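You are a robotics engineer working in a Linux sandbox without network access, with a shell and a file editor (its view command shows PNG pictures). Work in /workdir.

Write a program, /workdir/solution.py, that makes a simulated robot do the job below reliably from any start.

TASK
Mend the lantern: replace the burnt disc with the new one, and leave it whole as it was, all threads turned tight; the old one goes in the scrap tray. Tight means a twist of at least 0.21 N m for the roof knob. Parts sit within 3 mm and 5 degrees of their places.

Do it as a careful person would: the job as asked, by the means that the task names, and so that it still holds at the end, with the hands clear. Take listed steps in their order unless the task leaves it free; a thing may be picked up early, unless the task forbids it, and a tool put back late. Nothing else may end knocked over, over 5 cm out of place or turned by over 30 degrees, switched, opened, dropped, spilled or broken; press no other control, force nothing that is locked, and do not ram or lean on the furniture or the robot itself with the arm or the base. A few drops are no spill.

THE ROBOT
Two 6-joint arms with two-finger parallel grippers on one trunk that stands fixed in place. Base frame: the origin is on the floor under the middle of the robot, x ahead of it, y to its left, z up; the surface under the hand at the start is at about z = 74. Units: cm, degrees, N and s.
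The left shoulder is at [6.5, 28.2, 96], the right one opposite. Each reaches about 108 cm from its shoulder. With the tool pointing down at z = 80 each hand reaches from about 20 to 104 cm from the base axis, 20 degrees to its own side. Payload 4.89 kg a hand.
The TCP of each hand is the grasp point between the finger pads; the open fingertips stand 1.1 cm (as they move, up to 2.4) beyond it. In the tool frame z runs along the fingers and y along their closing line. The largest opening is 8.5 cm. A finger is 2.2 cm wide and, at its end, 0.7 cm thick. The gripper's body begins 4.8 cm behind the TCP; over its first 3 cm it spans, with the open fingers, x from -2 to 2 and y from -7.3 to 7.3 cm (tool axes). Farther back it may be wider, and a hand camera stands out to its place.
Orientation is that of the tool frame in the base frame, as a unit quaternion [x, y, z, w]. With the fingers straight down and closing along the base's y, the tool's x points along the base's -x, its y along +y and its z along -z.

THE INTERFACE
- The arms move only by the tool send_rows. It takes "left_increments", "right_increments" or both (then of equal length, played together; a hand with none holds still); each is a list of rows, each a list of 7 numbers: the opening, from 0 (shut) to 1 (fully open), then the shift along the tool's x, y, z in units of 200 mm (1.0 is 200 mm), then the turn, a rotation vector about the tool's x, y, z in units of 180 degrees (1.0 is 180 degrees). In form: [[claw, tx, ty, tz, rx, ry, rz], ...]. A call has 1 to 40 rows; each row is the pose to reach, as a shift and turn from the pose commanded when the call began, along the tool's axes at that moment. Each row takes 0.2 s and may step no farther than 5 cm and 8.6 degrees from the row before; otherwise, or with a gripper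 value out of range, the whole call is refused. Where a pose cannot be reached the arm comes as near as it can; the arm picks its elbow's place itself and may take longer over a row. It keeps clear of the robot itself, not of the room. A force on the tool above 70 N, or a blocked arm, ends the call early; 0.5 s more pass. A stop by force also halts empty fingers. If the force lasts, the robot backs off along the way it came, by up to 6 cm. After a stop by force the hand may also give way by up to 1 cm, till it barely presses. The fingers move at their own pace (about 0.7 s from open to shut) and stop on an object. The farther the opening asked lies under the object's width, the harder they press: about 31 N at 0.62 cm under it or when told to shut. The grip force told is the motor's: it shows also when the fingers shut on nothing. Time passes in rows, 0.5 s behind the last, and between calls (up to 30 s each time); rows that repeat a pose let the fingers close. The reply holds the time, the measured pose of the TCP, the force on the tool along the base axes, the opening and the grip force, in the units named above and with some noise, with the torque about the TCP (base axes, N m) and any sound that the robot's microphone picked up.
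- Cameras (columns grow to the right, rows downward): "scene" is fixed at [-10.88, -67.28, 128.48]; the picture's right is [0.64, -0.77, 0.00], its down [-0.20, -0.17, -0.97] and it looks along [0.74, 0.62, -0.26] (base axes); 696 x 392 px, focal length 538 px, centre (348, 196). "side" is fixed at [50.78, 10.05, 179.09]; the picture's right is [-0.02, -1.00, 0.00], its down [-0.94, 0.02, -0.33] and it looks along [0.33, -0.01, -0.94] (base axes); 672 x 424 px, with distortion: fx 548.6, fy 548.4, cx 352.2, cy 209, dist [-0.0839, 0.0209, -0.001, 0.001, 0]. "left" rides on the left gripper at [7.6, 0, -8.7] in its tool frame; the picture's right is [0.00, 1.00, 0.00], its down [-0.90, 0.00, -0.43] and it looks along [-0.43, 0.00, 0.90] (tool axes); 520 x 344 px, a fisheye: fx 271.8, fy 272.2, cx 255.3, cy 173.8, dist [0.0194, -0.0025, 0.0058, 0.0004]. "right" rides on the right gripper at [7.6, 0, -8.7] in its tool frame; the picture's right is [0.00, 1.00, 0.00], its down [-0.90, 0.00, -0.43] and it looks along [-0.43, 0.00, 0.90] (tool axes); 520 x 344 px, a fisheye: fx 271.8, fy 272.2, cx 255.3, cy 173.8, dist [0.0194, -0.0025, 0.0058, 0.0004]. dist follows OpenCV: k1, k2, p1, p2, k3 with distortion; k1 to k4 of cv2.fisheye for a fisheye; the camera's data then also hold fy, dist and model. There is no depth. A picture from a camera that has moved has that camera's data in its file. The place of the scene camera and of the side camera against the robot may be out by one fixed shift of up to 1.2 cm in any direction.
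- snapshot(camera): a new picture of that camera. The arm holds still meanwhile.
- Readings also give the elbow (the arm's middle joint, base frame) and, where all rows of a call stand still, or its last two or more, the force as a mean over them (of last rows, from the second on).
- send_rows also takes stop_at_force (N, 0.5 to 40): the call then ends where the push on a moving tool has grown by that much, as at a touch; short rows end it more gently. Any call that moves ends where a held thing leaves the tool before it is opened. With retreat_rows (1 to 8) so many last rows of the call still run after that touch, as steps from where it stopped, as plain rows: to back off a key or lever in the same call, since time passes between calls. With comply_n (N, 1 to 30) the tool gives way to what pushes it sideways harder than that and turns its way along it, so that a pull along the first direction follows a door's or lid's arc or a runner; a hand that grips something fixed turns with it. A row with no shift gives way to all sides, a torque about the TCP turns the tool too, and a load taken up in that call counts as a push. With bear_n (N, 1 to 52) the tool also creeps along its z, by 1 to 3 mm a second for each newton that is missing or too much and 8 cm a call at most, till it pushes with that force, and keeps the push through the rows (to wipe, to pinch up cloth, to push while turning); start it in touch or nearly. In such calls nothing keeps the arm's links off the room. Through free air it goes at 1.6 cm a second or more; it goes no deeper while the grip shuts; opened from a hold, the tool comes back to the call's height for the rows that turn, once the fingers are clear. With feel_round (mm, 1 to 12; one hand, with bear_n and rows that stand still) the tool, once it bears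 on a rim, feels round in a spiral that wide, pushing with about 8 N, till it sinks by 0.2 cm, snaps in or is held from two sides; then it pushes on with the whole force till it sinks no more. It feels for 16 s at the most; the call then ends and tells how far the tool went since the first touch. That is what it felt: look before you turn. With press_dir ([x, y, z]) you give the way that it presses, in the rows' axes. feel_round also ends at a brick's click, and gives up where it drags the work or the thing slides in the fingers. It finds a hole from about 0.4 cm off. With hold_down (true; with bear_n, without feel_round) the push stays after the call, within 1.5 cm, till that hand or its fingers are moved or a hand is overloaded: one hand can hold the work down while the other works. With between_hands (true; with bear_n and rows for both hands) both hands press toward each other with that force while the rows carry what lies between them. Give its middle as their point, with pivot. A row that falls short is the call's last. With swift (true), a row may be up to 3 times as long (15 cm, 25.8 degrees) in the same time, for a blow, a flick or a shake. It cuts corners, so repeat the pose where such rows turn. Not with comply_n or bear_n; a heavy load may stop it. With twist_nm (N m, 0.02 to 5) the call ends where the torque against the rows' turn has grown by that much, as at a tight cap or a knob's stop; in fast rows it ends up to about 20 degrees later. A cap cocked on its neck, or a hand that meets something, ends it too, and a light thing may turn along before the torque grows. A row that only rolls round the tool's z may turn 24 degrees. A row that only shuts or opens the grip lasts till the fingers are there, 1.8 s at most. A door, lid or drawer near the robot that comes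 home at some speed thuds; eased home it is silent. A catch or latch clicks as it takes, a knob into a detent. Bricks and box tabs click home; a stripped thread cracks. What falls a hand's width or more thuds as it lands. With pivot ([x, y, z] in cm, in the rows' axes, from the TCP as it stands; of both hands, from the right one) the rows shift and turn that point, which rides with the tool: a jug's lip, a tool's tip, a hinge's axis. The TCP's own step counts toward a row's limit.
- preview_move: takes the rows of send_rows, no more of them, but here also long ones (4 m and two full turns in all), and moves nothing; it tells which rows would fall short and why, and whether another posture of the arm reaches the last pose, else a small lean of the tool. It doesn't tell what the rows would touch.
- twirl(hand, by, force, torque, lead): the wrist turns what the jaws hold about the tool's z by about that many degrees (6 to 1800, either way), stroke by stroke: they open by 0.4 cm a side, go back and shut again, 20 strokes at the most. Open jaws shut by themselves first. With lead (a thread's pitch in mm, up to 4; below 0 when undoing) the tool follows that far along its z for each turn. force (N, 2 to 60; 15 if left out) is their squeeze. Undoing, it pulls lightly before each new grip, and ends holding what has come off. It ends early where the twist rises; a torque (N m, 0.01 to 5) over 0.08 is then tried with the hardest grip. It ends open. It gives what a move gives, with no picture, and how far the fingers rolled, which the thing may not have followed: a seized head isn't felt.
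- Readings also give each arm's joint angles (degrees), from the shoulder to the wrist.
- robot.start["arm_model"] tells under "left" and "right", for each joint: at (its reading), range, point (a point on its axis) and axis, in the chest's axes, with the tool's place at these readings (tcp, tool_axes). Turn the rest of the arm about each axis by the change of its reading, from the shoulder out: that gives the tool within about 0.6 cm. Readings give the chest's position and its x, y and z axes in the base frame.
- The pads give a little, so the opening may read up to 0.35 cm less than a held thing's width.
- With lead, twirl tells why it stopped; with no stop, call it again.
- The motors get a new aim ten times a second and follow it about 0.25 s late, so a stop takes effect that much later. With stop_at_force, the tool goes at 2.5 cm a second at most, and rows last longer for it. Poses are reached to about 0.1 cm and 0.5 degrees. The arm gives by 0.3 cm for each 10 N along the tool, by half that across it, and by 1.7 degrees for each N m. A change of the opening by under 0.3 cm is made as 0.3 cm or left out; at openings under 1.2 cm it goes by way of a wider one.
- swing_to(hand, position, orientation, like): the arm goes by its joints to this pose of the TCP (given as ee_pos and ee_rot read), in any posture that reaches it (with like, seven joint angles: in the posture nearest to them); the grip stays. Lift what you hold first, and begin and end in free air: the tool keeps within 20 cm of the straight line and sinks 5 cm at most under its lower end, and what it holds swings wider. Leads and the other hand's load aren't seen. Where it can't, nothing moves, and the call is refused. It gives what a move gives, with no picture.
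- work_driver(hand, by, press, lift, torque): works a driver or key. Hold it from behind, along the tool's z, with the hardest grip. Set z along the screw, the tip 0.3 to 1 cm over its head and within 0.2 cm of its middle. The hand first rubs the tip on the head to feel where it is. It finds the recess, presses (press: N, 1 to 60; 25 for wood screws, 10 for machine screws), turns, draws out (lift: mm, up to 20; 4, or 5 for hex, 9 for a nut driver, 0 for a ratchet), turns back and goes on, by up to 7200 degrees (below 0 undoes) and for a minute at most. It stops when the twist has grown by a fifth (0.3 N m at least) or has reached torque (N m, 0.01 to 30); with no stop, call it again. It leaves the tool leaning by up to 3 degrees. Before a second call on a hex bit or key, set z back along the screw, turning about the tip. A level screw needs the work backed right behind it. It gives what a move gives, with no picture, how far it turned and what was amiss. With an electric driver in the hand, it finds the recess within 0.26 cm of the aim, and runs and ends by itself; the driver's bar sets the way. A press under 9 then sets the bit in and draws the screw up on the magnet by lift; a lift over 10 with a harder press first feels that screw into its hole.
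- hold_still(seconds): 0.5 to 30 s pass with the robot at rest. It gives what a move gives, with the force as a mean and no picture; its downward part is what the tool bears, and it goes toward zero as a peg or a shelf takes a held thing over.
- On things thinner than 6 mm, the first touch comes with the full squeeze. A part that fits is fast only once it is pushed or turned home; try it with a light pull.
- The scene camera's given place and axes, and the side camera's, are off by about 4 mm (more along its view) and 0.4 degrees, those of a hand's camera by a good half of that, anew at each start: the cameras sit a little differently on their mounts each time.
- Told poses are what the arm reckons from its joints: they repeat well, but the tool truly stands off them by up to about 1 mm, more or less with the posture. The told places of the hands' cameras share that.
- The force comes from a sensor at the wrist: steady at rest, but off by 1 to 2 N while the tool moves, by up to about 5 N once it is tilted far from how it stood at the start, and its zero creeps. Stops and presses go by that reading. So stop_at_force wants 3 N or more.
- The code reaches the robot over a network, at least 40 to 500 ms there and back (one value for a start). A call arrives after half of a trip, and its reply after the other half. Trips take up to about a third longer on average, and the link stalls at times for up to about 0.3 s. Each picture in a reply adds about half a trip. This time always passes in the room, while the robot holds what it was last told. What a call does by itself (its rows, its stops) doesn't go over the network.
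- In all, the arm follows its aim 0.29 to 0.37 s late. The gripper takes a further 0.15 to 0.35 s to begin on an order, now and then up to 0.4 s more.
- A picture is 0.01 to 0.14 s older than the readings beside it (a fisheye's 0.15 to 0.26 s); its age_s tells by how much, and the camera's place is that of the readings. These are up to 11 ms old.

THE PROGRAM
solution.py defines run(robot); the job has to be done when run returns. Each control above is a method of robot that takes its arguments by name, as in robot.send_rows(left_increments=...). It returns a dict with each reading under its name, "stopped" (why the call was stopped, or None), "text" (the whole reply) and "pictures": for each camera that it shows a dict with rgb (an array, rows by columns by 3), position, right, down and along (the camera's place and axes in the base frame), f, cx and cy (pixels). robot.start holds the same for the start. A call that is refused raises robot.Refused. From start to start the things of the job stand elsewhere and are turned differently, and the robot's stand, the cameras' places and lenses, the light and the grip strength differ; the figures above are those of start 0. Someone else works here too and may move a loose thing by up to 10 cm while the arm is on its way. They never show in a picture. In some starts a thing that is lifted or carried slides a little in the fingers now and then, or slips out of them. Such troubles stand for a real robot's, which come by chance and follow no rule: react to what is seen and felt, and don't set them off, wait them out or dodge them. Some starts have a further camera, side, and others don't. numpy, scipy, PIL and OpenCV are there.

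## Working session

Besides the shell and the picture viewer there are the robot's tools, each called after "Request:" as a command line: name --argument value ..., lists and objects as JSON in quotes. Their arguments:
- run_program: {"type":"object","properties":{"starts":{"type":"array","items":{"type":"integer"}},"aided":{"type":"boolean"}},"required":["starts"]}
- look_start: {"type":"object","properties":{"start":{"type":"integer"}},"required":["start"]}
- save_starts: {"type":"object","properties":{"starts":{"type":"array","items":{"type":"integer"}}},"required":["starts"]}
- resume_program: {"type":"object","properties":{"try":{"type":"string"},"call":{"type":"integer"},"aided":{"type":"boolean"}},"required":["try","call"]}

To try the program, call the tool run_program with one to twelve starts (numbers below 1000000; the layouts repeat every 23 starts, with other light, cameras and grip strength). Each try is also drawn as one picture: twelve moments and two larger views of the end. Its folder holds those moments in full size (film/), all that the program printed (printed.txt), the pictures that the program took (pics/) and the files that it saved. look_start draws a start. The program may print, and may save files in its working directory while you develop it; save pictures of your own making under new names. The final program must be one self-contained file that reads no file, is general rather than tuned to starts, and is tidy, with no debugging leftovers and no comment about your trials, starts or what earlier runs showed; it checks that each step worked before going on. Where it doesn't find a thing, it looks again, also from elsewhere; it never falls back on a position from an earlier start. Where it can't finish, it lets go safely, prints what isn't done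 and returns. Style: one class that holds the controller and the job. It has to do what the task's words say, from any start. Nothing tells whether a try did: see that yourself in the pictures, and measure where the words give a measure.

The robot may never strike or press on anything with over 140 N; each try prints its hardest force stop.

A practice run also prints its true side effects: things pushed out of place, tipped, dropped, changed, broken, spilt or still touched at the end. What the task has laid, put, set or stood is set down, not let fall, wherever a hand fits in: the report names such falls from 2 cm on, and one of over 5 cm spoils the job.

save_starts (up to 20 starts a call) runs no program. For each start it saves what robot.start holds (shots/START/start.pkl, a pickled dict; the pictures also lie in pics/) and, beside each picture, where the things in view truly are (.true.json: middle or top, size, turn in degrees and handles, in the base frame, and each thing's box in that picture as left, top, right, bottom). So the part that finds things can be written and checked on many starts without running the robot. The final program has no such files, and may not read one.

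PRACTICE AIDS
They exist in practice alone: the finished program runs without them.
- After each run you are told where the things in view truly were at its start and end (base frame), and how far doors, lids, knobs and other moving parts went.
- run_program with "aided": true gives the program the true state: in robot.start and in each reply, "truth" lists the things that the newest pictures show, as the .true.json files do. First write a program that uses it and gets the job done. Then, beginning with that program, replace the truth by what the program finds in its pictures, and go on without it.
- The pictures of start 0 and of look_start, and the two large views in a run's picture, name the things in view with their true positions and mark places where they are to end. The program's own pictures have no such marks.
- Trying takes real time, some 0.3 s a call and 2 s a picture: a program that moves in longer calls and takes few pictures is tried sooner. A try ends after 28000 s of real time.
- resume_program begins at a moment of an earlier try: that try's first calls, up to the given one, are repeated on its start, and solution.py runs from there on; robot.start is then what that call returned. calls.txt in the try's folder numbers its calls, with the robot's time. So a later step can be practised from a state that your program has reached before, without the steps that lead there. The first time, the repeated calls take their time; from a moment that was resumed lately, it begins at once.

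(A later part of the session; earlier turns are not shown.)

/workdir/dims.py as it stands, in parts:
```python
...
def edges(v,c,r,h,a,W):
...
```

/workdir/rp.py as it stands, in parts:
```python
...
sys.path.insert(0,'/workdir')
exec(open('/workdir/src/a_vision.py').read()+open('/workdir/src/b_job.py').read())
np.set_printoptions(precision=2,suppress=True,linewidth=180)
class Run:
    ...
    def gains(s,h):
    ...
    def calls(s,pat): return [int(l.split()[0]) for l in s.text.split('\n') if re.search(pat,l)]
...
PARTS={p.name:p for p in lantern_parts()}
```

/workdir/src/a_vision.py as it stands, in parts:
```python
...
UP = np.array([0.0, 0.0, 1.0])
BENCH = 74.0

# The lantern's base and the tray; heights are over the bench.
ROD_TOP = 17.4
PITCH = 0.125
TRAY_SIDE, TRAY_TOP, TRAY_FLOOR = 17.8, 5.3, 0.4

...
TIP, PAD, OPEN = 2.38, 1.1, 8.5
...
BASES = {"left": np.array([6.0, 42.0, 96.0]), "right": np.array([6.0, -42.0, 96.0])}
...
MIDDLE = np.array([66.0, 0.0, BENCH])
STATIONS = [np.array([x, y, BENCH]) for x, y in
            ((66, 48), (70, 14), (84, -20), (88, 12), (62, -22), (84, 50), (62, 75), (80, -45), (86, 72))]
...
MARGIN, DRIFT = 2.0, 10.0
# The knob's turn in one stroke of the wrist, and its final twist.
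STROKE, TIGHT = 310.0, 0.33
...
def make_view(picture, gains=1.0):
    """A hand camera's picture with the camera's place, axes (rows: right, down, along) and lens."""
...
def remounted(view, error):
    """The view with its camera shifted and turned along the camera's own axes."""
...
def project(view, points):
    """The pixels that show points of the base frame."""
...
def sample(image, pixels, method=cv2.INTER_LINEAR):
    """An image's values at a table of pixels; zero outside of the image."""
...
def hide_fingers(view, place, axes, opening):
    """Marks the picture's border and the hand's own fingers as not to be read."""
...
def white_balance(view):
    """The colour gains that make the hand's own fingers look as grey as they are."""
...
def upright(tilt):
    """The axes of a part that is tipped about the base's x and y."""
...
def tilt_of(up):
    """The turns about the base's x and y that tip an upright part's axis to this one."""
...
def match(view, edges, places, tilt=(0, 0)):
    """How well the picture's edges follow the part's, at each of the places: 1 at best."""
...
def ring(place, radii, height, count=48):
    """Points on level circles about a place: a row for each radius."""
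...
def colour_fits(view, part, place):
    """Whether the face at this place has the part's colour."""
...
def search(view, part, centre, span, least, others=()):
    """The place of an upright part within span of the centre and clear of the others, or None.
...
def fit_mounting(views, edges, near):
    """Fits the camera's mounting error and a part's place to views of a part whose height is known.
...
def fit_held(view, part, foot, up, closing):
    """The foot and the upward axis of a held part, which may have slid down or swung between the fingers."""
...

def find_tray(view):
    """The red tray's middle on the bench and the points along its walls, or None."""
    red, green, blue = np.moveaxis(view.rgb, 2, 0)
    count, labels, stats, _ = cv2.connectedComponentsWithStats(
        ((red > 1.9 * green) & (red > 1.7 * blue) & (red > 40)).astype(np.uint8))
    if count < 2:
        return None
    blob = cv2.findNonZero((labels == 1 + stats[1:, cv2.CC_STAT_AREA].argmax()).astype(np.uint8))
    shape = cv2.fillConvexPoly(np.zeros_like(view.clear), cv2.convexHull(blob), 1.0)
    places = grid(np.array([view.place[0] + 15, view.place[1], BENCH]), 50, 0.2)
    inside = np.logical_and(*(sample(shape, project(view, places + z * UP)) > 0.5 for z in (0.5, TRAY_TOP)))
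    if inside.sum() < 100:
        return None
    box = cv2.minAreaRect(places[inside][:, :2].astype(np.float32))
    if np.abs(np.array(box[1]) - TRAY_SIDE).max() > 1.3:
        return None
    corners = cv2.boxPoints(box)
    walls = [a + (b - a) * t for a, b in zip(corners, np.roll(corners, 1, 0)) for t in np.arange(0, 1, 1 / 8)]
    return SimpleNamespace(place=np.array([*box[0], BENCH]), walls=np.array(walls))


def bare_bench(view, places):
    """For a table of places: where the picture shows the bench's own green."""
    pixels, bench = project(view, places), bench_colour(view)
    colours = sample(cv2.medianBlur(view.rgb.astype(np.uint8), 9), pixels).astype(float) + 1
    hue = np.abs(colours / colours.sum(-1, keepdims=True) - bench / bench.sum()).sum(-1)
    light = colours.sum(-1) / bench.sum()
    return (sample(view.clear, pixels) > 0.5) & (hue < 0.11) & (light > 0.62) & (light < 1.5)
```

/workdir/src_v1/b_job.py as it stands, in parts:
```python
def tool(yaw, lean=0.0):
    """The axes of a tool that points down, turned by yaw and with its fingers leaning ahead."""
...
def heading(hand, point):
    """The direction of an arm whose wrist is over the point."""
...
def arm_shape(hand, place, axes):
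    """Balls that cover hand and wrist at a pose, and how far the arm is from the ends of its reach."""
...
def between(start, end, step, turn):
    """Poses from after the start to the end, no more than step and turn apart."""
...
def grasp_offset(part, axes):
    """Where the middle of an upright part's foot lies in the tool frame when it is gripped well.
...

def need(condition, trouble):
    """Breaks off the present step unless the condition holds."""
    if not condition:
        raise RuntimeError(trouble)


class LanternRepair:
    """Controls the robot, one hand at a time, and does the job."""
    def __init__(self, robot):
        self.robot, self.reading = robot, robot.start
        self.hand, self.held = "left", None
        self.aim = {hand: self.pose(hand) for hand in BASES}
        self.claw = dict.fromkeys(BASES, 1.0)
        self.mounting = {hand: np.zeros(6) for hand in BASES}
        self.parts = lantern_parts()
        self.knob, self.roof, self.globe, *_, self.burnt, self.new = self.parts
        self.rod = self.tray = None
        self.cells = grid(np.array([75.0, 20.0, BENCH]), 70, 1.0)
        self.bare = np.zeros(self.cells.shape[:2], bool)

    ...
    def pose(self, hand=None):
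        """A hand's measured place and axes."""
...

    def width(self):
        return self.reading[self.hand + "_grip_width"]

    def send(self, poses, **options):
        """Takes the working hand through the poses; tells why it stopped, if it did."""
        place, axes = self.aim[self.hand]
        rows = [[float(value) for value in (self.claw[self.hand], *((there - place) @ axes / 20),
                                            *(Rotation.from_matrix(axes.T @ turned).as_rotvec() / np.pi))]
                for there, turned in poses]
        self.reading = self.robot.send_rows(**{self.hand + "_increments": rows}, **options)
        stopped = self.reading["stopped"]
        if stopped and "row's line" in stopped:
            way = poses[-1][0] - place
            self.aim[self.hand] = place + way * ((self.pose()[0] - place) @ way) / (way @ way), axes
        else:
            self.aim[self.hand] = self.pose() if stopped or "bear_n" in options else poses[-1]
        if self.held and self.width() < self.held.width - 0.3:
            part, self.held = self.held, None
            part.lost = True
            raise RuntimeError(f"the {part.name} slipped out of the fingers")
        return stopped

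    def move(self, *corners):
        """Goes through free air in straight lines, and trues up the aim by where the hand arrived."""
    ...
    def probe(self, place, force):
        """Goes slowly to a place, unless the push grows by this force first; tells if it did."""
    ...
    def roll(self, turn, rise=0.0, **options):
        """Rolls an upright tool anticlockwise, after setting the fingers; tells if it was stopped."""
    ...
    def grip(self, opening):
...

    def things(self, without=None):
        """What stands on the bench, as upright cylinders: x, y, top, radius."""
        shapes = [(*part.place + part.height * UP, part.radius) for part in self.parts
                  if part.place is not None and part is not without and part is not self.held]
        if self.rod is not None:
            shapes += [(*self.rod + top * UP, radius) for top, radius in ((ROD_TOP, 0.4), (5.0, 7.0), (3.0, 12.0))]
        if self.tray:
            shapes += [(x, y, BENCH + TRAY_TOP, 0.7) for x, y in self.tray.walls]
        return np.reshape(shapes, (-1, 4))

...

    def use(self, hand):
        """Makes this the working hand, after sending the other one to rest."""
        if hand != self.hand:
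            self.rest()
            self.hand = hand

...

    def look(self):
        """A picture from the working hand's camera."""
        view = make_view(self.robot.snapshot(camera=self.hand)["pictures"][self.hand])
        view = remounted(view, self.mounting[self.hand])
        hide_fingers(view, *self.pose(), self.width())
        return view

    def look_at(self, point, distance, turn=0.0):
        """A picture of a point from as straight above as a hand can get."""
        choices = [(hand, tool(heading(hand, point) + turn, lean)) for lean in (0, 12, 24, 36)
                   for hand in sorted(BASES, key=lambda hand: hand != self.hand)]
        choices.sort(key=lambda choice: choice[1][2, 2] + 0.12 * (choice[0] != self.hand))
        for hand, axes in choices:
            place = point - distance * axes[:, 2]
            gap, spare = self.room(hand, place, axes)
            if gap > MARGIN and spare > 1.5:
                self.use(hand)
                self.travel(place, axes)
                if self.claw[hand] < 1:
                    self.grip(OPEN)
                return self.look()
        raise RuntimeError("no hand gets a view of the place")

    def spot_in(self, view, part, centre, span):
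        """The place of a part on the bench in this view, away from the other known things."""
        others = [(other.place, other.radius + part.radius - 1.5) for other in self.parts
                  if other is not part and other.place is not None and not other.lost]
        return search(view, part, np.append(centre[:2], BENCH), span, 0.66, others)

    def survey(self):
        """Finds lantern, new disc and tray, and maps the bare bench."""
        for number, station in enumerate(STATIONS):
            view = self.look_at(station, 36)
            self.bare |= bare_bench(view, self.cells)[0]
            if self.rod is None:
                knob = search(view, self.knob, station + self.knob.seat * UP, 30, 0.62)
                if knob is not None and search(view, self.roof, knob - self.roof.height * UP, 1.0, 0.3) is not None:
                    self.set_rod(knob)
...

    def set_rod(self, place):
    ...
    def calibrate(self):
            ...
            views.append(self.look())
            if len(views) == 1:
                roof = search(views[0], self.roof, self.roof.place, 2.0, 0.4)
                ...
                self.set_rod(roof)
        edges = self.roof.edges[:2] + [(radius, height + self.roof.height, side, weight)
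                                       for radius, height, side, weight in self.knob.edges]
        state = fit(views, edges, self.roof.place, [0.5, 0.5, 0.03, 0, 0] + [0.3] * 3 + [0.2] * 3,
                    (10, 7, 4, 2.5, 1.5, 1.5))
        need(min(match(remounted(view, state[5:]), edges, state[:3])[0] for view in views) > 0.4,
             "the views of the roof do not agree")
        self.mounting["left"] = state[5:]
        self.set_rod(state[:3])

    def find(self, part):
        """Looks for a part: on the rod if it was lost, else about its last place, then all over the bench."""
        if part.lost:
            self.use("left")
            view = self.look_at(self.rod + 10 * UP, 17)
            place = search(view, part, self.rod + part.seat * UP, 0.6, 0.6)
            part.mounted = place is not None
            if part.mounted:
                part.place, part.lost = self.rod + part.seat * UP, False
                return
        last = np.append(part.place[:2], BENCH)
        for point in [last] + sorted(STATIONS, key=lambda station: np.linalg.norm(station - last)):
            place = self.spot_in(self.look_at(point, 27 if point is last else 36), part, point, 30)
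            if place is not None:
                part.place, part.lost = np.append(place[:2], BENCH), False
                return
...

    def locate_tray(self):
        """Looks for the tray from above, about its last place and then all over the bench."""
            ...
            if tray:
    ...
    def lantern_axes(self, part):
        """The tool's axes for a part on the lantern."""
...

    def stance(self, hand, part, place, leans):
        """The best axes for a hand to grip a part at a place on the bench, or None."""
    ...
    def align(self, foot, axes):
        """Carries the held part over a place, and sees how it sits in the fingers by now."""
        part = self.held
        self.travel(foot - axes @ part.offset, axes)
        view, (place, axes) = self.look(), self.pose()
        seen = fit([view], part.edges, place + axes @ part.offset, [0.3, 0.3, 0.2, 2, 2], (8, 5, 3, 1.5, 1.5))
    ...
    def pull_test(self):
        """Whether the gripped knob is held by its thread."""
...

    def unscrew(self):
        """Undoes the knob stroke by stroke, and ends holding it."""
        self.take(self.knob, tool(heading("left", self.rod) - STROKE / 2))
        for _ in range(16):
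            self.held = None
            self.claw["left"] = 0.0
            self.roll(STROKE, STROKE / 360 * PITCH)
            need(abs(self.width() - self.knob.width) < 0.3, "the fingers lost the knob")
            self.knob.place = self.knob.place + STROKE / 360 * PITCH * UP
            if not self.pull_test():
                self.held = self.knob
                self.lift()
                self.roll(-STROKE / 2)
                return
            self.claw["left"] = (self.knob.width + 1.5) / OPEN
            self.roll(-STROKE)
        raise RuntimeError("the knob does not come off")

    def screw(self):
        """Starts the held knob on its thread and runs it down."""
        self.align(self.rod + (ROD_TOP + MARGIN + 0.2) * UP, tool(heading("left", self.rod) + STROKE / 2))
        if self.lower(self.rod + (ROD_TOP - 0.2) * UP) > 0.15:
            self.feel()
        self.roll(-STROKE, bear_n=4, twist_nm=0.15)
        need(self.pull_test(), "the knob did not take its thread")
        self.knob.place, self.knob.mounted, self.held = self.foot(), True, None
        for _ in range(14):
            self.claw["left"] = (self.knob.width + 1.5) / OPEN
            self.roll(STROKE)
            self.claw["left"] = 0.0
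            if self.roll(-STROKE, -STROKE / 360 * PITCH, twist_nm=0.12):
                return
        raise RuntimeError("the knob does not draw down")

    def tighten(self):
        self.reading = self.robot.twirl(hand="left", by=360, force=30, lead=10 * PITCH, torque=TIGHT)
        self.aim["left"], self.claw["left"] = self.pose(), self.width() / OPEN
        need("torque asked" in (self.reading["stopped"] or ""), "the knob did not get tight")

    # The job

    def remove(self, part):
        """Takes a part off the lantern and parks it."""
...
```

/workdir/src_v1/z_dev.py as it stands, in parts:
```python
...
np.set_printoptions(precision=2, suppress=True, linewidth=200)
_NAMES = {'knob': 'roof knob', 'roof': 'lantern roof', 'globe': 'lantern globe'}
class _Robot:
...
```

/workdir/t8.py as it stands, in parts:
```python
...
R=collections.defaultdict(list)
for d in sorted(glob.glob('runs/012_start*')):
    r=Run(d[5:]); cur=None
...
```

```bash
cd /workdir && python3 - <<'E'
p='src/b_job.py'; s=open(p).read()
def rep(a,b):
    global s
    assert s.count(a)==1,(s.count(a),a); s=s.replace(a,b)
def block(start,end,new):
    global s
    i=s.index(start); j=s.index(end,i) if end else len(s); s=s[:i]+new+s[j:]
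rep('''        self.mounting = {hand: np.zeros(6) for hand in BASES}
''','''        self.mounting = {hand: np.zeros(6) for hand in BASES}
        self.gains = dict.fromkeys(BASES, 1.0)
        self.gains = {hand: white_balance(self.read_picture(hand, robot.start)) for hand in BASES}
''')
rep('''        self.rod = self.tray = None
''','''        self.rod = self.tray = None
        self.strokes = 0
''')
rep('''    def width(self):
        return self.reading[self.hand + "_grip_width"]
''','''    def width(self, hand=None):
        return self.reading[(hand or self.hand) + "_grip_width"]
''')
rep('''            part, self.held = self.held, None
            part.lost = True
''','''            part = self.held
            part.place, part.lost, self.held = np.append(self.foot()[:2], BENCH), True, None
''')
block('    def things(self','    def use(self','''    def things(self, without=None, drift=0.0):
        """What stands on the bench, as upright cylinders: x, y, top, radius.

        The globe is the one loose thing that is tall enough to meet the hand; drift widens it.
        """
        shapes = [(*part.place + part.height * UP, part.radius + drift * (part is self.globe and not part.mounted))
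                  for part in self.parts if part.place is not None and part is not without and part is not self.held]
        if self.rod is not None:
            shapes += [(*self.rod + [0, side, top], radius)
                       for side, top, radius in ((0, ROD_TOP, 0.4), (0, 5.0, 7.0), (-8.5, 3.0, 3.0), (8.5, 3.0, 3.0))]
        if self.tray:
            shapes += [(x, y, BENCH + TRAY_TOP, 0.7) for x, y in self.tray.walls]
        return np.reshape(shapes, (-1, 4))

    def room(self, hand, place, axes, things):
        """The least gap between the things and a hand with its load, and the arm's spare reach."""
        balls, spare = arm_shape(hand, place, axes)
        spread = np.zeros(len(balls))
        if self.held:
            balls = np.vstack([balls, [*place + axes @ self.held.offset, 0.0]])
            spread = np.append(spread, self.held.radius)
        things = things[:, None]
        beside = np.linalg.norm(balls[:, :2] - things[..., :2], axis=2) - things[..., 3] - spread
        above = balls[:, 2] - things[..., 2]
        return (np.hypot(np.maximum(beside, 0), np.maximum(above, 0)) - balls[:, 3]).min(initial=50), spare

    def travel(self, place, axes):
        """Goes up, across and down to a pose, no higher than it takes to clear all things."""
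        start, things = self.aim[self.hand], self.things(drift=DRIFT)
        for level in min(start[0][2], place[2]) + np.arange(0, 30, 1.0):
            first, last = ((np.append(p[:2], max(p[2], level)), a) for p, a in (start, (place, axes)))
            if all(self.room(self.hand, *pose, things)[0] >= MARGIN for pose in [first] + between(first, last, 2, 8)):
                break
        corners = [first] * int(level > start[0][2]) + [last] * int(level > place[2])
        self.move(*corners, (place, axes))

''')
block('    def look(self)','    def look_at(','''    def read_picture(self, hand, reply):
        """The picture from a hand's camera in a reply."""
        view = remounted(make_view(reply["pictures"][hand], self.gains[hand]), self.mounting[hand])
        hide_fingers(view, *self.pose(hand), self.width(hand))
        return view

    def look(self):
        """A new picture from the working hand's camera."""
        return self.read_picture(self.hand, self.robot.snapshot(camera=self.hand))

''')
rep('''    def look_at(self, point, distance, turn=0.0):''','''    def look_at(self, point, distance):''')
rep('''tool(heading(hand, point) + turn, lean)) for lean in (0, 12, 24, 36)''','''tool(heading(hand, point), lean)) for lean in (0, 12, 24, 36, 48)''')
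rep('''self.room(hand, place, axes)
            if gap > MARGIN''','''self.room(hand, place, axes, self.things())
            if gap > MARGIN''')
rep('''        return search(view, part, np.append(centre[:2], BENCH), span, 0.66, others)''','''        return search(view, part, np.append(centre[:2], BENCH), span, 0.55 if part is self.globe else 0.66, others)''')
rep('''bare_bench(view, self.cells)[0]''','''bare_bench(view, self.cells)''')
block('            if len(views) == 1:','    def locate_tray','''        edges = self.roof.edges[:2] + [(radius, height + self.roof.height, side, weight)
                                       for radius, height, side, weight in self.knob.edges]
        mounting, roof, agreement = fit_mounting(views, edges, self.roof.place)
        need(agreement > 0.4, "the views of the roof do not agree")
        self.mounting["left"] = mounting
        self.set_rod(roof)

    def find(self, part):
        """Looks for a part: on the rod if it was lost near it, about its last place, then all over the bench."""
        last, seat = np.append(part.place[:2], BENCH), self.rod + part.seat * UP
        if part.lost and np.linalg.norm(last - self.rod) < 10:
            self.use("left")
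            if search(self.look_at(self.rod + 10 * UP, 17), part, seat, 0.6, 0.55) is not None:
                part.place, part.mounted, part.lost = seat, True, False
                return
        part.mounted = False
        for point in [last] + sorted(STATIONS, key=lambda station: np.linalg.norm(station - last)):
            place = self.spot_in(self.look_at(point, 27 if point is last else 36), part, point, 30)
            if place is not None:
                part.place, part.lost = np.append(place[:2], BENCH), False
                return
        raise RuntimeError(f"the {part.name} was not found")

''')
block('    def stance(self','    # The knob','''    def stance(self, hand, part, place, leans, drift=0.0):
        """The best axes for a hand to grip a part at a place on the bench, or None."""
        choices, things = [], self.things(part, drift)
        for lean, turn in product(leans, range(-75, 76, 15)):
            yaw = heading(hand, self.rod) + 90 * (part.kind == "globe") + turn
            axes = tool(yaw, lean)
            there = place - axes @ grasp_offset(part, axes)
            gap, spare = self.room(hand, there, axes, things)
            spare = min(spare, arm_shape(hand, there + 12 * UP, axes)[1])
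            if gap > 0.8 and spare > 1.0 and abs(yaw - heading(hand, there)) < 150:
                choices.append((min(gap, 2.5) + min(spare, 2.5) - 0.01 * abs(turn) - 0.02 * lean, axes))
        return max(choices, key=lambda choice: choice[0])[1] if choices else None

    def berth(self, part, near, lean):
        """A free patch of the bench close to the given place, and the axes for standing a part on it.

        Patches are preferred from which the way to the lantern leads over no other part.
        """
        cells, way = self.cells[..., :2], self.cells[..., :2] - self.rod[:2]
        cost = np.linalg.norm(self.cells - near, axis=2)
        free = cv2.distanceTransform(cv2.medianBlur(self.bare.astype(np.uint8), 5), cv2.DIST_L2, 5)
        for x, y, _, radius in self.things(part):
            free = np.minimum(free, np.linalg.norm(cells - [x, y], axis=2) - radius)
        for other in self.parts:
            if other is not part and not other.mounted:
                aside = (other.place - self.rod)[:2]
                share = np.clip((way @ aside) / ((way * way).sum(2) + 1e-9), 0, 1)
                cost += 20 * (np.linalg.norm(aside - share[..., None] * way, axis=2) < part.radius + other.radius + 1)
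        roomy = free > part.radius + 5
        for drift in (DRIFT, 0.0):
            for spot in self.cells[roomy][cost[roomy].argsort()[:1500:2]]:
                axes = self.stance(self.hand, part, spot, [lean], drift)
                if axes is not None:
                    return spot, axes
        raise RuntimeError(f"there is no room for the {part.name}")

    def hover(self, part, axes, opening):
        """Stops over a part on the bench for a close look at where it stands by now."""
        self.travel(part.place - axes @ grasp_offset(part, axes) + 4.5 * UP, axes)
        self.grip(opening)
        view = self.look()
        if not self.mounting[self.hand].any():
            mounting, _, agreement = fit_mounting([view], part.edges, part.place)
            if agreement > 0.6:
                self.mounting[self.hand], view = mounting, remounted(view, mounting)
        seen = search(view, part, part.place, 1.5, 0.42)
        need(seen is not None, f"the {part.name} is no longer where it was seen")
        part.place = np.append(seen[:2], part.place[2])

    def take(self, part, axes):
        """Grips a part where it stands."""
        offset = grasp_offset(part, axes)
        opening = part.width + (1.6 if part.kind == "globe" else 1.9)
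        if part.mounted:
            there = part.place - axes @ offset
            self.travel(np.append(there[:2], max(CLEAR + TIP + 0.3, there[2] + 4.5)), axes)
            self.grip(opening)
        else:
            self.hover(part, axes, opening)
        there = part.place - axes @ offset
        self.probe(there, 6)
        part.lost = True
        need(self.pose()[0][2] < there[2] + 0.3, f"the fingers met something over the {part.name}")
        self.grip(0)
        need(abs(self.width() - part.width) < 0.35, f"the fingers did not get the {part.name}")
        self.held, part.offset, part.up, part.lost = part, offset, axes[2], False

    def lift(self):
        """Raises the held part off the bench, or off the rod."""
        part, (place, axes) = self.held, self.aim[self.hand]
        foot = place + axes @ part.offset
        rise = CLEAR - foot[2] if np.linalg.norm((foot - self.rod)[:2]) < 2 else 4.0
        need(rise < 0.1 or not self.probe(place + rise * UP, 15), f"the {part.name} does not come away")
        part.mounted = False

    def foot(self):
        """Where the middle of the held part's foot is."""
        place, axes = self.pose()
        return place + axes @ self.held.offset

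    def sense(self):
        """Sees how the held part sits in the fingers by now."""
        part, view, (place, axes) = self.held, self.look(), self.pose()
        foot, up = fit_held(view, part, self.foot(), axes @ part.up, axes[:, 1])
        part.offset, part.up = (foot - place) @ axes * [1, part is self.globe, 1], up @ axes * [1, 0, 1]

    def align(self, foot, axes):
        """Carries the held part to a place in the air and holds it upright there."""
        part = self.held
        self.travel(foot - axes @ part.offset, axes)
        self.sense()
        tilt = tilt_of(axes @ part.up)
        if np.linalg.norm(tilt) > (4 if part is self.knob else 2):
            axes = upright(-tilt) @ axes
        if np.linalg.norm(foot - axes @ part.offset - self.aim[self.hand][0]) > 0.4:
            self.move((foot - axes @ part.offset, axes))
            self.sense()

    def lower(self, foot, force=4):
        """Lowers the held part till it stands; tells how far over the given place it ended."""
        axes = self.aim[self.hand][1]
        self.probe(foot - 1.5 * UP - axes @ self.held.offset, force)
        if 0.35 < abs(self.foot()[2] - foot[2]) < 2:
            self.sense()
        return self.foot()[2] - foot[2]

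    def feel(self):
        """Feels round for the rod with the held part's hole."""
        axes = self.aim[self.hand][1]
        self.send([self.aim[self.hand]] * 3, bear_n=8, feel_round=6, press_dir=[float(v) for v in -axes[2]])

    def release(self, place):
        """Lets go of the part that stands at this place, and draws the fingers off it."""
        part, self.held = self.held, None
        part.place = place
        self.grip(part.width + 1.7)
        there, axes = self.aim[self.hand]
        self.move((np.append(there[:2], max(there[2] + 4.5, (CLEAR + TIP + 0.3) * part.mounted)), axes))

    def set_down(self, place, axes, height=4.0):
        """Stands the held part at a place, coming down from this height over it."""
        self.align(place + height * UP, axes)
        if abs(self.lower(place)) > 0.9:
            self.bare &= np.linalg.norm((self.cells - place)[..., :2], axis=2) > self.held.radius
            raise RuntimeError(f"the {self.held.name} did not come to stand where it should")
        self.release(np.append(self.foot()[:2], place[2]))

    def shift(self, part, near):
        """Moves a part that stands on the bench closer to a place, with either hand."""
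        for hand in BASES:
            axes = self.stance(hand, part, part.place, (0, 10, 20, 30, 40))
            if axes is not None:
                self.use(hand)
                berth = self.berth(part, near, lean_of(axes[2]))
                self.take(part, axes)
                self.lift()
                return self.set_down(*berth)
        raise RuntimeError(f"no hand gets at the {part.name}")

    def fetch(self, hand, part, lean):
        """Takes up a part from the bench, after shifting it to the middle if this hand cannot get at it."""
        if self.stance(hand, part, part.place, [lean]) is None:
            self.shift(part, MIDDLE)
        axes = self.stance(hand, part, part.place, [lean])
        need(axes is not None, f"the {hand} hand does not get at the {part.name}")
        self.use(hand)
        self.take(part, axes)
        self.lift()

''')
block('    def unscrew(self','    # The job','''    def unscrew(self):
        """Undoes the knob stroke by stroke, and ends holding it."""
        self.take(self.knob, tool(heading("left", self.rod) - STROKE / 2))
        self.held = None
        for _ in range(16):
            self.claw["left"] = 0.0
            self.roll(STROKE, STROKE / 360 * PITCH)
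            need(abs(self.width() - self.knob.width) < 0.35, "the fingers lost the knob")
            self.knob.place = self.knob.place + STROKE / 360 * PITCH * UP
            if not self.pull_test():
                self.held = self.knob
                self.lift()
                self.roll(-STROKE / 2)
                return
            self.claw["left"] = (self.knob.width + 1.5) / OPEN
            self.roll(-STROKE)
        raise RuntimeError("the knob does not come off")

    def screw(self):
        """Starts the held knob on its thread and runs it down."""
        self.align(self.rod + (CLEAR - BENCH) * UP, tool(heading("left", self.rod) + STROKE / 2))
        if self.lower(self.rod + (ROD_TOP - 0.2) * UP) > 0.15:
            self.feel()
        self.roll(-STROKE, bear_n=4, twist_nm=0.15)
        need(self.pull_test(), "the knob did not take its thread")
        self.knob.place, self.knob.mounted, self.held = self.rod + (ROD_TOP - 0.3) * UP, True, None
        for stroke in range(14):
            self.claw["left"] = (self.knob.width + 1.5) / OPEN
            self.roll(STROKE)
            self.claw["left"] = 0.0
            if self.roll(-STROKE, -STROKE / 360 * PITCH, twist_nm=0.12):
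                return need(stroke >= 3, "the knob binds before it is down")
        raise RuntimeError("the knob does not draw down")

    def tighten(self):
        """Turns the knob till it bears the final twist."""
        for _ in range(3):
            self.reading = self.robot.twirl(hand="left", by=360, force=30, lead=10 * PITCH, torque=TIGHT)
            self.aim["left"], self.claw["left"] = self.pose(), self.width() / OPEN
            if "torque asked" in (self.reading["stopped"] or ""):
                self.held = self.knob
                return
        raise RuntimeError("the knob did not get tight")

''')
block('    def remove(self',None,'''    def prepare(self, part):
        """Looks for a part whose place is in doubt, and moves the globe off if it is in the hand's way."""
        if part.lean and np.linalg.norm(self.globe.place - self.rod) < 30:
            self.find(self.globe)
            self.shift(self.globe, self.rod + self.globe.berth)
        if part.lost or not part.mounted:
            self.find(part)

    def dismount(self, part):
        """Takes a part off the lantern."""
        self.use("left")
        if part is self.knob:
            self.unscrew()
        else:
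            self.take(part, self.lantern_axes(part))
            self.lift()

    def remove(self, part):
        """Takes a part off the lantern and parks it."""
        self.prepare(part)
        if part.mounted:
            self.use("left")
            berth = self.berth(part, self.rod + part.berth, part.lean)
            self.dismount(part)
            self.set_down(*berth)

    def install(self, part):
        """Puts a part in its place on the lantern."""
        self.prepare(part)
        if part.mounted:
            self.dismount(part)
        else:
            self.fetch("left", part, part.lean)
        seat = target = self.rod + part.seat * UP
        if part is self.knob:
            self.screw()
            self.tighten()
        else:
            self.align(self.rod + (CLEAR - BENCH) * UP, self.lantern_axes(part))
            for _ in range(4):
                if self.lower(target, 5) < 0.35:
                    break
                self.feel()
                target = np.append(self.foot()[:2], seat[2])
            need(abs(self.foot()[2] - seat[2]) < 0.35, f"the {part.name} does not go down to its seat")
        part.mounted = True
        self.release(seat)
        self.check_seat(part)

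    def check_seat(self, part):
        """Makes sure that a part still sits in its place once the fingers are off it."""
        seen = search(self.look(), part, part.place, 0.6, 0.35)
        part.lost = seen is None or np.linalg.norm(seen - part.place) > 0.5
        need(not part.lost, f"the {part.name} does not sit in its place")

    def in_tray(self, part):
        """Looks whether a part lies in the tray."""
        self.locate_tray()
        self.find(part)
        return np.linalg.norm(part.place - self.tray.place) < 4

    def scrap(self, part):
        """Lays a part in the tray."""
        if self.in_tray(part):
            return
        floor = self.tray.place + TRAY_FLOOR * UP
        ways = [(hand, lean, self.stance(hand, part, floor, [lean])) for lean in (0, 8, 16, 24) for hand in BASES]
        ways = [way for way in ways if way[2] is not None]
        need(ways, "no hand gets into the tray")
        hand, lean, axes = ways[0]
        self.fetch(hand, part, lean)
        self.set_down(floor, axes, TRAY_TOP + MARGIN + 0.5)
        need(self.in_tray(part), f"the {part.name} is not in the tray")

    def let_go(self):
        """Stands what the hand holds on whatever is below it, and draws the open fingers back."""
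        if self.held:
            part = self.held
            self.lower(np.append(self.foot()[:2], BENCH))
            part.place, part.lost, self.held = np.append(self.foot()[:2], BENCH), True, None
        if self.claw[self.hand] == 0:
            self.grip(self.width() + 1.7)
        place, axes = self.aim[self.hand]
        self.probe(place + 4 * UP, 15)

    def recover(self):
        """Gets the working hand empty and clear after a step has been broken off."""
        if self.held:
            try:
                self.lift()
                return self.set_down(*self.berth(self.held, self.rod + self.held.berth, lean_of(self.held.up)))
            except RuntimeError as trouble:
                print(trouble)
        self.let_go()
        if not self.globe.mounted and not self.globe.lost:
            self.find(self.globe)

    def attempt(self, step, *parts):
        """Does a step, with fresh tries after any trouble; tells whether it got done."""
        for number in range(6):
            try:
                if number:
                    self.recover()
                step(*parts)
                return True
            except (RuntimeError, self.robot.Refused) as trouble:
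                print(trouble)
        return False

    def steps(self):
        old = self.parts[:-1]
        return ([(self.survey,), (self.calibrate,)] + [(self.remove, part) for part in old]
                + [(self.install, part) for part in [self.new] + old[-2::-1]] + [(self.scrap, self.burnt)])

    def run(self):
        steps = self.steps()
        while steps and self.attempt(*steps[0]):
            steps.pop(0)
        if steps:
            self.attempt(self.let_go)
            print("Not done:", ", ".join(" the ".join([step.__name__] + [part.name for part in parts])
                                         for step, *parts in steps))
        else:
            print("The lantern is mended, and the burnt disc lies in the scrap tray.")
        self.attempt(self.rest)


def run(robot):
    LanternRepair(robot).run()
''')
rep('''        """Finds lantern, new disc and tray, and maps the bare bench."""
''','''        """Finds lantern, new disc and tray, and maps the bare bench."""
        self.use("right")
        self.use("left")
''')
rep('''def need(condition''','''def lean_of(up):
    """How far the tool leans when the vertical points this way in its own frame."""
    return np.degrees(np.arctan2(-up[0], -up[2]))


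def need(condition''')
rep('''        self.strokes = 0
''','')
rep("self.rod + (CLEAR - BENCH) * UP, tool","self.rod + CLEAR * UP, tool")
rep("self.rod + (CLEAR - BENCH) * UP, self.l","self.rod + CLEAR * UP, self.l")
rep("max(CLEAR + TIP + 0.3, there[2] + 4.5)","max(BENCH + CLEAR + TIP + 0.3, there[2] + 4.5)")
rep("rise = CLEAR - foot[2]","rise = BENCH + CLEAR - foot[2]")
rep("(CLEAR + TIP + 0.3) * part.mounted","(BENCH + CLEAR + TIP + 0.3) * part.mounted")
open(p,'w').write(s)
p='src/a_vision.py'; s=open(p).read()
rep('''# The lantern's base and the tray; heights are over the bench.
ROD_TOP = 17.4
PITCH = 0.125
''','''# The rod's top, the height at which parts pass it and its thread's pitch; heights are over the bench.
ROD_TOP, CLEAR, PITCH = 17.4, 19.7, 0.125
''')
open(p,'w').write(s)
E
python3 - <<'E'
import sys; sys.path.insert(0,'/workdir')
from rp import *
a=tool(20,28); print(a[2], lean_of(a[2]), grasp_offset(PARTS['small louvre'],a))
E
cat /workdir/t3.py; head -c 600 /workdir/shots/0/pics/000_side.true.json
```

```text
[-0.47  0.   -0.88] 28.0 [1.14 0.   3.72]
# offline check of stances for the new disc and the tray in all saved layouts
import json,glob,pickle,solution as S,numpy as np
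from types import SimpleNamespace as N
for s in range(20):
    th={}
    for f in glob.glob(f'shots/{s}/pics/*.true.json'):
        for t in json.load(open(f))['things']: th[t['name']]=t
    j=S.LanternRepair(N(start=pickle.load(open(f'shots/{s}/start.pkl','rb'))))
    for p in j.parts: p.mounted=False
    j.set_rod(np.array(th['lantern roof']['centre'])); j.new.place=np.r_[th['new disc']['centre'][:2],74]
    c=np.array(th['scrap tray']['top'][:2]); cs=c+8.9*np.array([[1,1],[1,-1],[-1,-1],[-1,1]])
    j.tray=N(place=np.r_[c,74],walls=np.array([a+(b-a)*t for a,b in zip(cs,np.roll(cs,1,0)) for t in np.arange(0,1,1/8)]))
    a=j.stance('left',j.new,j.new.place,[37])
    o=None if a is None else (S._fmt(a),np.round(j.room('left',j.new.place-a@S.grasp_offset(j.new,a),a,j.new),1))
    w=[(h,S._fmt(x)) for lean in (0,8,16,24) for h in S.BASES for x in [j.stance(h,j.burnt,j.tray.place+[0,0,.4],[lean])] if x is not None]
    print(s,j.rod,j.new.place,o,w)
{"time_s": 0.0, "things": [{"name": "new disc", "centre": [83.5, 6.6, 74.9], "size": [12.2, 12.2, 1.8], "yaw": -160.0, "tilt": 0, "foot_top_z": [74.0, 75.8], "box": [334, 202, 395, 260]}, {"name": "large louvre", "centre": [86.0, 25.0, 81.1], "size": [10.6, 10.6, 2.6], "yaw": -90.0, "tilt": 0, "foot_top_z": [79.8, 82.4], "box": [258, 220, 294, 237]}, {"name": "medium louvre", "centre": [86.0, 25.0, 83.7], "size": [8.8, 8.8, 2.6], "yaw": -90.0, "tilt": 0, "foot_top_z": [82.4, 85.0]}, {"name": "small louvre", "centre": [86.0, 25.0, 86.3], "size": [7.0, 7.0, 2.6], "yaw": -90.0, "tilt": 0, "foot_t
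```

```bash
cd /workdir && python3 - <<'E'
p='src/b_job.py'; s=open(p).read()
def rep(a,b):
    global s
    assert s.count(a)==1,(s.count(a),a); s=s.replace(a,b)
rep('''if self.held and self.width() < self.held.width - 0.3:''','''if self.held and (self.width() < self.held.width - 0.35 or "left the tool" in (stopped or "")):''')
rep("np.linalg.norm(last - self.rod) < 10","np.linalg.norm(last - self.rod) < 16")
rep('''    def release(self, place):
        """Lets go of the part that stands at this place, and draws the fingers off it."""
        part, self.held = self.held, None
        part.place = place
''','''    def release(self, part, place):
        """Lets go of a part that stands at this place, and draws the fingers off it."""
        part.place, self.held = place, None
''')
rep("self.release(np.append","self.release(self.held, np.append")
rep("self.release(seat)","self.release(part, seat)")
rep('''                self.held = self.knob
                return
        raise RuntimeError("the knob did not get tight")''','''                return
        raise RuntimeError("the knob did not get tight")''')
open(p,'w').write(s)
E
cat > t9.py <<'E'
from rp import *
import collections,time
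NM={'knob': 'roof knob', 'roof': 'lantern roof', 'globe': 'lantern globe'}
order=['new disc','large louvre','medium louvre','small louvre','globe','roof','knob']
R=collections.defaultdict(list); N=collections.defaultdict(list); C=collections.Counter(); G=[]
for d in sorted(glob.glob('runs/012_start*')):
    r=Run(d[5:])
    for l in r.text.split('\n'):
        m=re.search(r'^ *(\d+).* check_seat\(([a-z ]+)\)',l)
        if m:
            v=r.view(int(m.group(1))); p=PARTS[m.group(2)]; p.mounted=True; seat=r.rod+p.seat*UP
            o=search(v,p,seat,.6,.35)
            if o is None: print('MISS',d,p.name, match(v,p.edges,seat), colour_fits(v,p,seat))
            else: R[p.name].append([np.linalg.norm(o-seat),match(v,p.edges,o)[0]])
            if p.name!='knob':
                q=PARTS[order[order.index(p.name)+1]]; q.mounted=True; o=search(v,q,r.rod+q.seat*UP,.6,.3)
                N[q.name].append(0 if o is None else match(v,q.edges,o)[0])
        m=re.search(r'^ *(\d+).* find\(([a-z ]+)\) -> \[(.*?)\]',l)
        if m:
            v=r.view(int(m.group(1))); p=PARTS[m.group(2)]; pl=np.array(m.group(3).split(),float); p.mounted=pl[2]>75
            C[p.name,colour_fits(v,p,pl)]+=1
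            g=PARTS['globe']; g.mounted=False
            oth=[(np.array(t['centre']),t['size'][0]/2+6.2-1.5) for k,t in v.truth.items() if 'disc' in k or 'louvre' in k or 'roof' in k or 'globe' in k]
            if p.name in('new disc','medium louvre','roof'):
                o=search(v,g,pl,30,.3,oth); G.append(0 if o is None else match(v,g.edges,o)[0])
for k,v in R.items(): v=np.array(v); print(k,'err max %.2f'%v[:,0].max(),'match min %.2f med %.2f'%(v[:,1].min(),np.median(v[:,1])),'absent max %.2f'%max(N[k]+[0]))
print(C); print('false globe',np.sort(G)[-6:],len(G))
E
python3 t9.py
cat > t10.py <<'E'
from rp import *
import time
rng=np.random.default_rng(0); roof,knob=PARTS['roof'],PARTS['knob']
edges=roof.edges[:2]+[(a,b+roof.height,c,d) for a,b,c,d in knob.edges]
for d in sorted(glob.glob('runs/012_start*')):
    r=Run(d[5:]); n=r.calls(r'calibrate\(\) ->')[0]; ns=[k for k in r.shots if k<=n]; out=[]
    for dz in (-1.3,1.3):
        e=np.r_[rng.normal(0,.3,2),dz,rng.normal(0,.25,3)]
        t=time.time(); m,pl,a=fit_mounting([remounted(r.view(k),e) for k in ns[-4:]],edges,r.rod+roof.seat*UP+[*rng.normal(0,.5,2),0]); t=time.time()-t
        found=[]
        for k,st in zip(ns[:-4],STATIONS):
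            v=remounted(r.view(k),e); kn=search(v,knob,st+knob.seat*UP,30,.62)
            found.append(('K' if kn is not None else '-')+('R' if kn is not None and search(v,roof,kn-roof.height*UP,1.,.3) is not None else '-')+('N' if search(v,PARTS['new disc'],st,30,.66) is not None else '-')+('T' if find_tray(v) else '-'))
        out.append('%.2f %.2f %.2f %s'%(np.linalg.norm((pl-r.rod)[:2]),np.linalg.norm((m+e)[:3]),a,' '.join(found)))
    print(d[9:],' | '.join(out),'%.1fs'%t)
E
python3 t10.py
```

```text
new disc err max 0.17 match min 0.76 med 0.80 absent max 0.00
large louvre err max 0.14 match min 0.74 med 0.78 absent max 0.43
medium louvre err max 0.13 match min 0.58 med 0.68 absent max 0.00
small louvre err max 0.12 match min 0.63 med 0.77 absent max 0.00
globe err max 0.27 match min 0.51 med 0.63 absent max 0.00
roof err max 0.10 match min 0.65 med 0.75 absent max 0.00
knob err max 0.11 match min 0.85 med 0.91 absent max 0.00
Counter({('small louvre', np.True_): 15, ('new disc', np.True_): 14, ('large louvre', np.True_): 13, ('globe', np.True_): 12, ('roof', np.True_): 12, ('burnt disc', np.True_): 11, ('medium louvre', np.True_): 10, ('knob', np.True_): 9, ('knob', np.False_): 1})
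false globe [0.49 0.49 0.5  0.51 0.52 0.54] 36
start10 0.00 0.02 0.78 KR-- KRN- --N- | 0.00 0.02 0.78 KR-- KRNT --NT 0.9s
start11 0.00 0.01 0.75 ---- KRN- ---- | 0.00 0.06 0.75 ---- KRN- KR-T 0.9s
start12 0.00 0.04 0.73 KR-- KRN- ---- | 0.00 0.02 0.74 KR-- KRN- ---T 1.0s
start13 0.00 0.04 0.77 KR-- --N- --N- | 0.00 0.04 0.77 KR-- --NT --NT 1.0s
start14 0.00 0.03 0.78 KR-- KRN- ---- | 0.00 0.06 0.78 KR-- KRN- ---T 0.9s
start15 0.00 0.04 0.77 KR-- KRN- --N- KRN- | 0.00 0.04 0.77 KR-- KRNT --NT KRNT 0.9s
start2 0.00 0.04 0.74 KR-- KRN- ---- | 0.00 0.02 0.74 KR-- KRNT ---T 0.8s
start3 0.00 0.04 0.75 KR-- KRN- ---- | 0.01 0.10 0.75 KR-- KRN- ---T 0.8s
start5 0.00 0.08 0.73 ---- KRN- --N- | 0.00 0.03 0.72 ---- KRNT --NT 0.9s
start7 0.00 0.05 0.75 KR-- KRN- --N- | 0.00 0.03 0.75 KR-- KRNT --NT 0.8s
start8 0.00 0.01 0.71 ---- KRNT ---- | 0.00 0.03 0.70 ---- KRN- ---T 0.9s
start9 0.00 0.02 0.78 KR-- KRN- ---- | 0.00 0.05 0.78 KR-- KRNT --NT 0.9s
```

```bash
cd /workdir && sed -i 's/0.55 if part is self.globe else 0.66/0.6 if part is self.globe else 0.66/; s/part, seat, 0.6, 0.55) is not None/part, seat, 0.6, 0.48) is not None/' src/b_job.py && cat > t11.py <<'E'
from rp import *
import rp
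T=[]
src=open('src/a_vision.py').read(); i=src.index('def find_tray'); j=src.index('def bare_bench')
exec(src[i:j].replace("    if np.abs(np.array(box[1])","    return box\n    if np.abs(np.array(box[1])"))
for d in sorted(glob.glob('runs/012_start*')):
    r=Run(d[5:]); out=[]
    for n in [k for k in r.shots if k<12]+r.calls('locate_tray')[:1]:
        v=r.view(n); b=find_tray(v); t=v.truth.get('scrap tray')
        if b and t and min(b[1])>14: out.append('%s %s e%s'%(r.shots[n][1][0],np.round(b[1],1),np.round(np.array(b[0])-t['centre'][:2],1)))
    print(d[9:],' | '.join(out))
    for l in r.text.split('\n'):
        m=re.search(r'^ *(\d+).* find\((knob)\) -> \[(.*?)\]',l)
        if m:
            v=r.view(int(m.group(1))); p=PARTS['knob']; pl=np.array(m.group(3).split(),float)
            px=project(v,ring(pl,p.radius*np.linspace(.5,.9,5),1.4)); c=sample(v.rgb,px).reshape(-1,3)+1
            print('    knob',r.shots[int(m.group(1))][1],np.median(c,0),np.percentile(c[:,0]/c[:,1],[25,50]),np.percentile(c[:,1]/c[:,2],[25,50]),colour_fits(v,p,pl))
E
python3 t11.py
```

```text
Traceback (most recent call last):
  File "/workdir/t11.py", line 10, in <module>
    if b and t and min(b[1])>14: out.append('%s %s e%s'%(r.shots[n][1][0],np.round(b[1],1),np.round(np.array(b[0])-t['centre'][:2],1)))
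                                                                                                                   ~^^^^^^^^^^
KeyError: 'centre'
```

```bash
cd /workdir && sed -i "s/t\['centre'\]\[:2\]/t.get('centre',t.get('top'))[:2]/" t11.py && python3 t11.py
```

```text
start10 l [18.6 18.8] e[ 0.1 -0.2] | l [18.8 18.6] e[ 0.4 -0.2] | l [18.8 18.6] e[ 0.1 -0.1]
    knob left [211.21 173.71  81.17] [1.11 1.19] [1.69 2.16] True
start11 l [15. 18.] e[-0.1  1.5] | l [18.6 18.8] e[ 0.4 -0.4] | r [19.  18.6] e[-0.2 -0.2]
    knob left [191.41 179.67 119.43] [1.01 1.09] [1.31 1.52] True
start12 l [15.7 18.7] e[-1.4 -0.2] | l [18.6 18.6] e[ 0.1 -0.1] | l [18.6 18.6] e[ 0.1 -0.1]
    knob left [197.4  170.84  78.04] [1.07 1.16] [1.75 2.14] True
start13 l [18.8 19. ] e[ 0.2 -0.3] | l [19.  18.8] e[ 0.2 -0.1] | l [18.8 18.8] e[ 0.3 -0.1]
    knob left [226.14 199.8  141.1 ] [1.   1.12] [1.1  1.32] False
start14 l [18.8 14.2] e[-2.2 -0.3] | l [18.8 18.8] e[ 0.2 -0.2]
start15 l [18.6 18.8] e[ 0.1 -0.1] | l [18.6 19. ] e[0.4 0. ] | l [18.6 18.8] e[ 0.1 -0. ] | l [18.6 18.8] e[ 0.2 -0. ]
    knob left [191.56 166.62  74.31] [1.09 1.17] [1.83 2.26] True
start2 l [19.  18.8] e[ 0.1 -0.4] | l [18.8 18.8] e[ 0.4 -0.3] | l [14.4 16.8] e[-0.8  2.1] | l [18.8 18.6] e[ 0.1 -0.3]
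    knob left [213.49 187.69 127.49] [1.01 1.12] [1.11 1.43] True
start3 l [18.6 15.2] e[-1.5 -0.3] | l [18.6 18.6] e[ 0.1 -0.3] | l [18.6 18.8] e[ 0.1 -0.2]
    knob left [213.05 185.62 131.6 ] [1.01 1.13] [1.13 1.37] True
start5 l [19.  17.2] e[-0.7 -0.4] | l [18.4 19. ] e[ 0.  -0.2]
start7 l [18.6 18.4] e[ 0. -0.] | l [18.6 18.6] e[ 0.3 -0.1] | l [18.6 18.6] e[ 0.1 -0.2]
    knob left [185.25 161.84  73.07] [1.07 1.14] [1.74 2.16] True
start8 l [18.6 17. ] e[-0.7 -0.2] | l [18.8 18.4] e[ 0.1 -0.3] | l [18.4 18.6] e[ 0.1 -0.2]
    knob left [191.29 170.98 109.33] [1.  1.1] [1.19 1.56] True
start9 l [18.6 18.8] e[ 0.  -0.3] | l [18.8 18.8] e[ 0.1 -0.1] | l [18.6 18.8] e[ 0.1 -0.1]
    knob left [198.95 179.61 125.98] [0.99 1.1 ] [1.11 1.36] True
```

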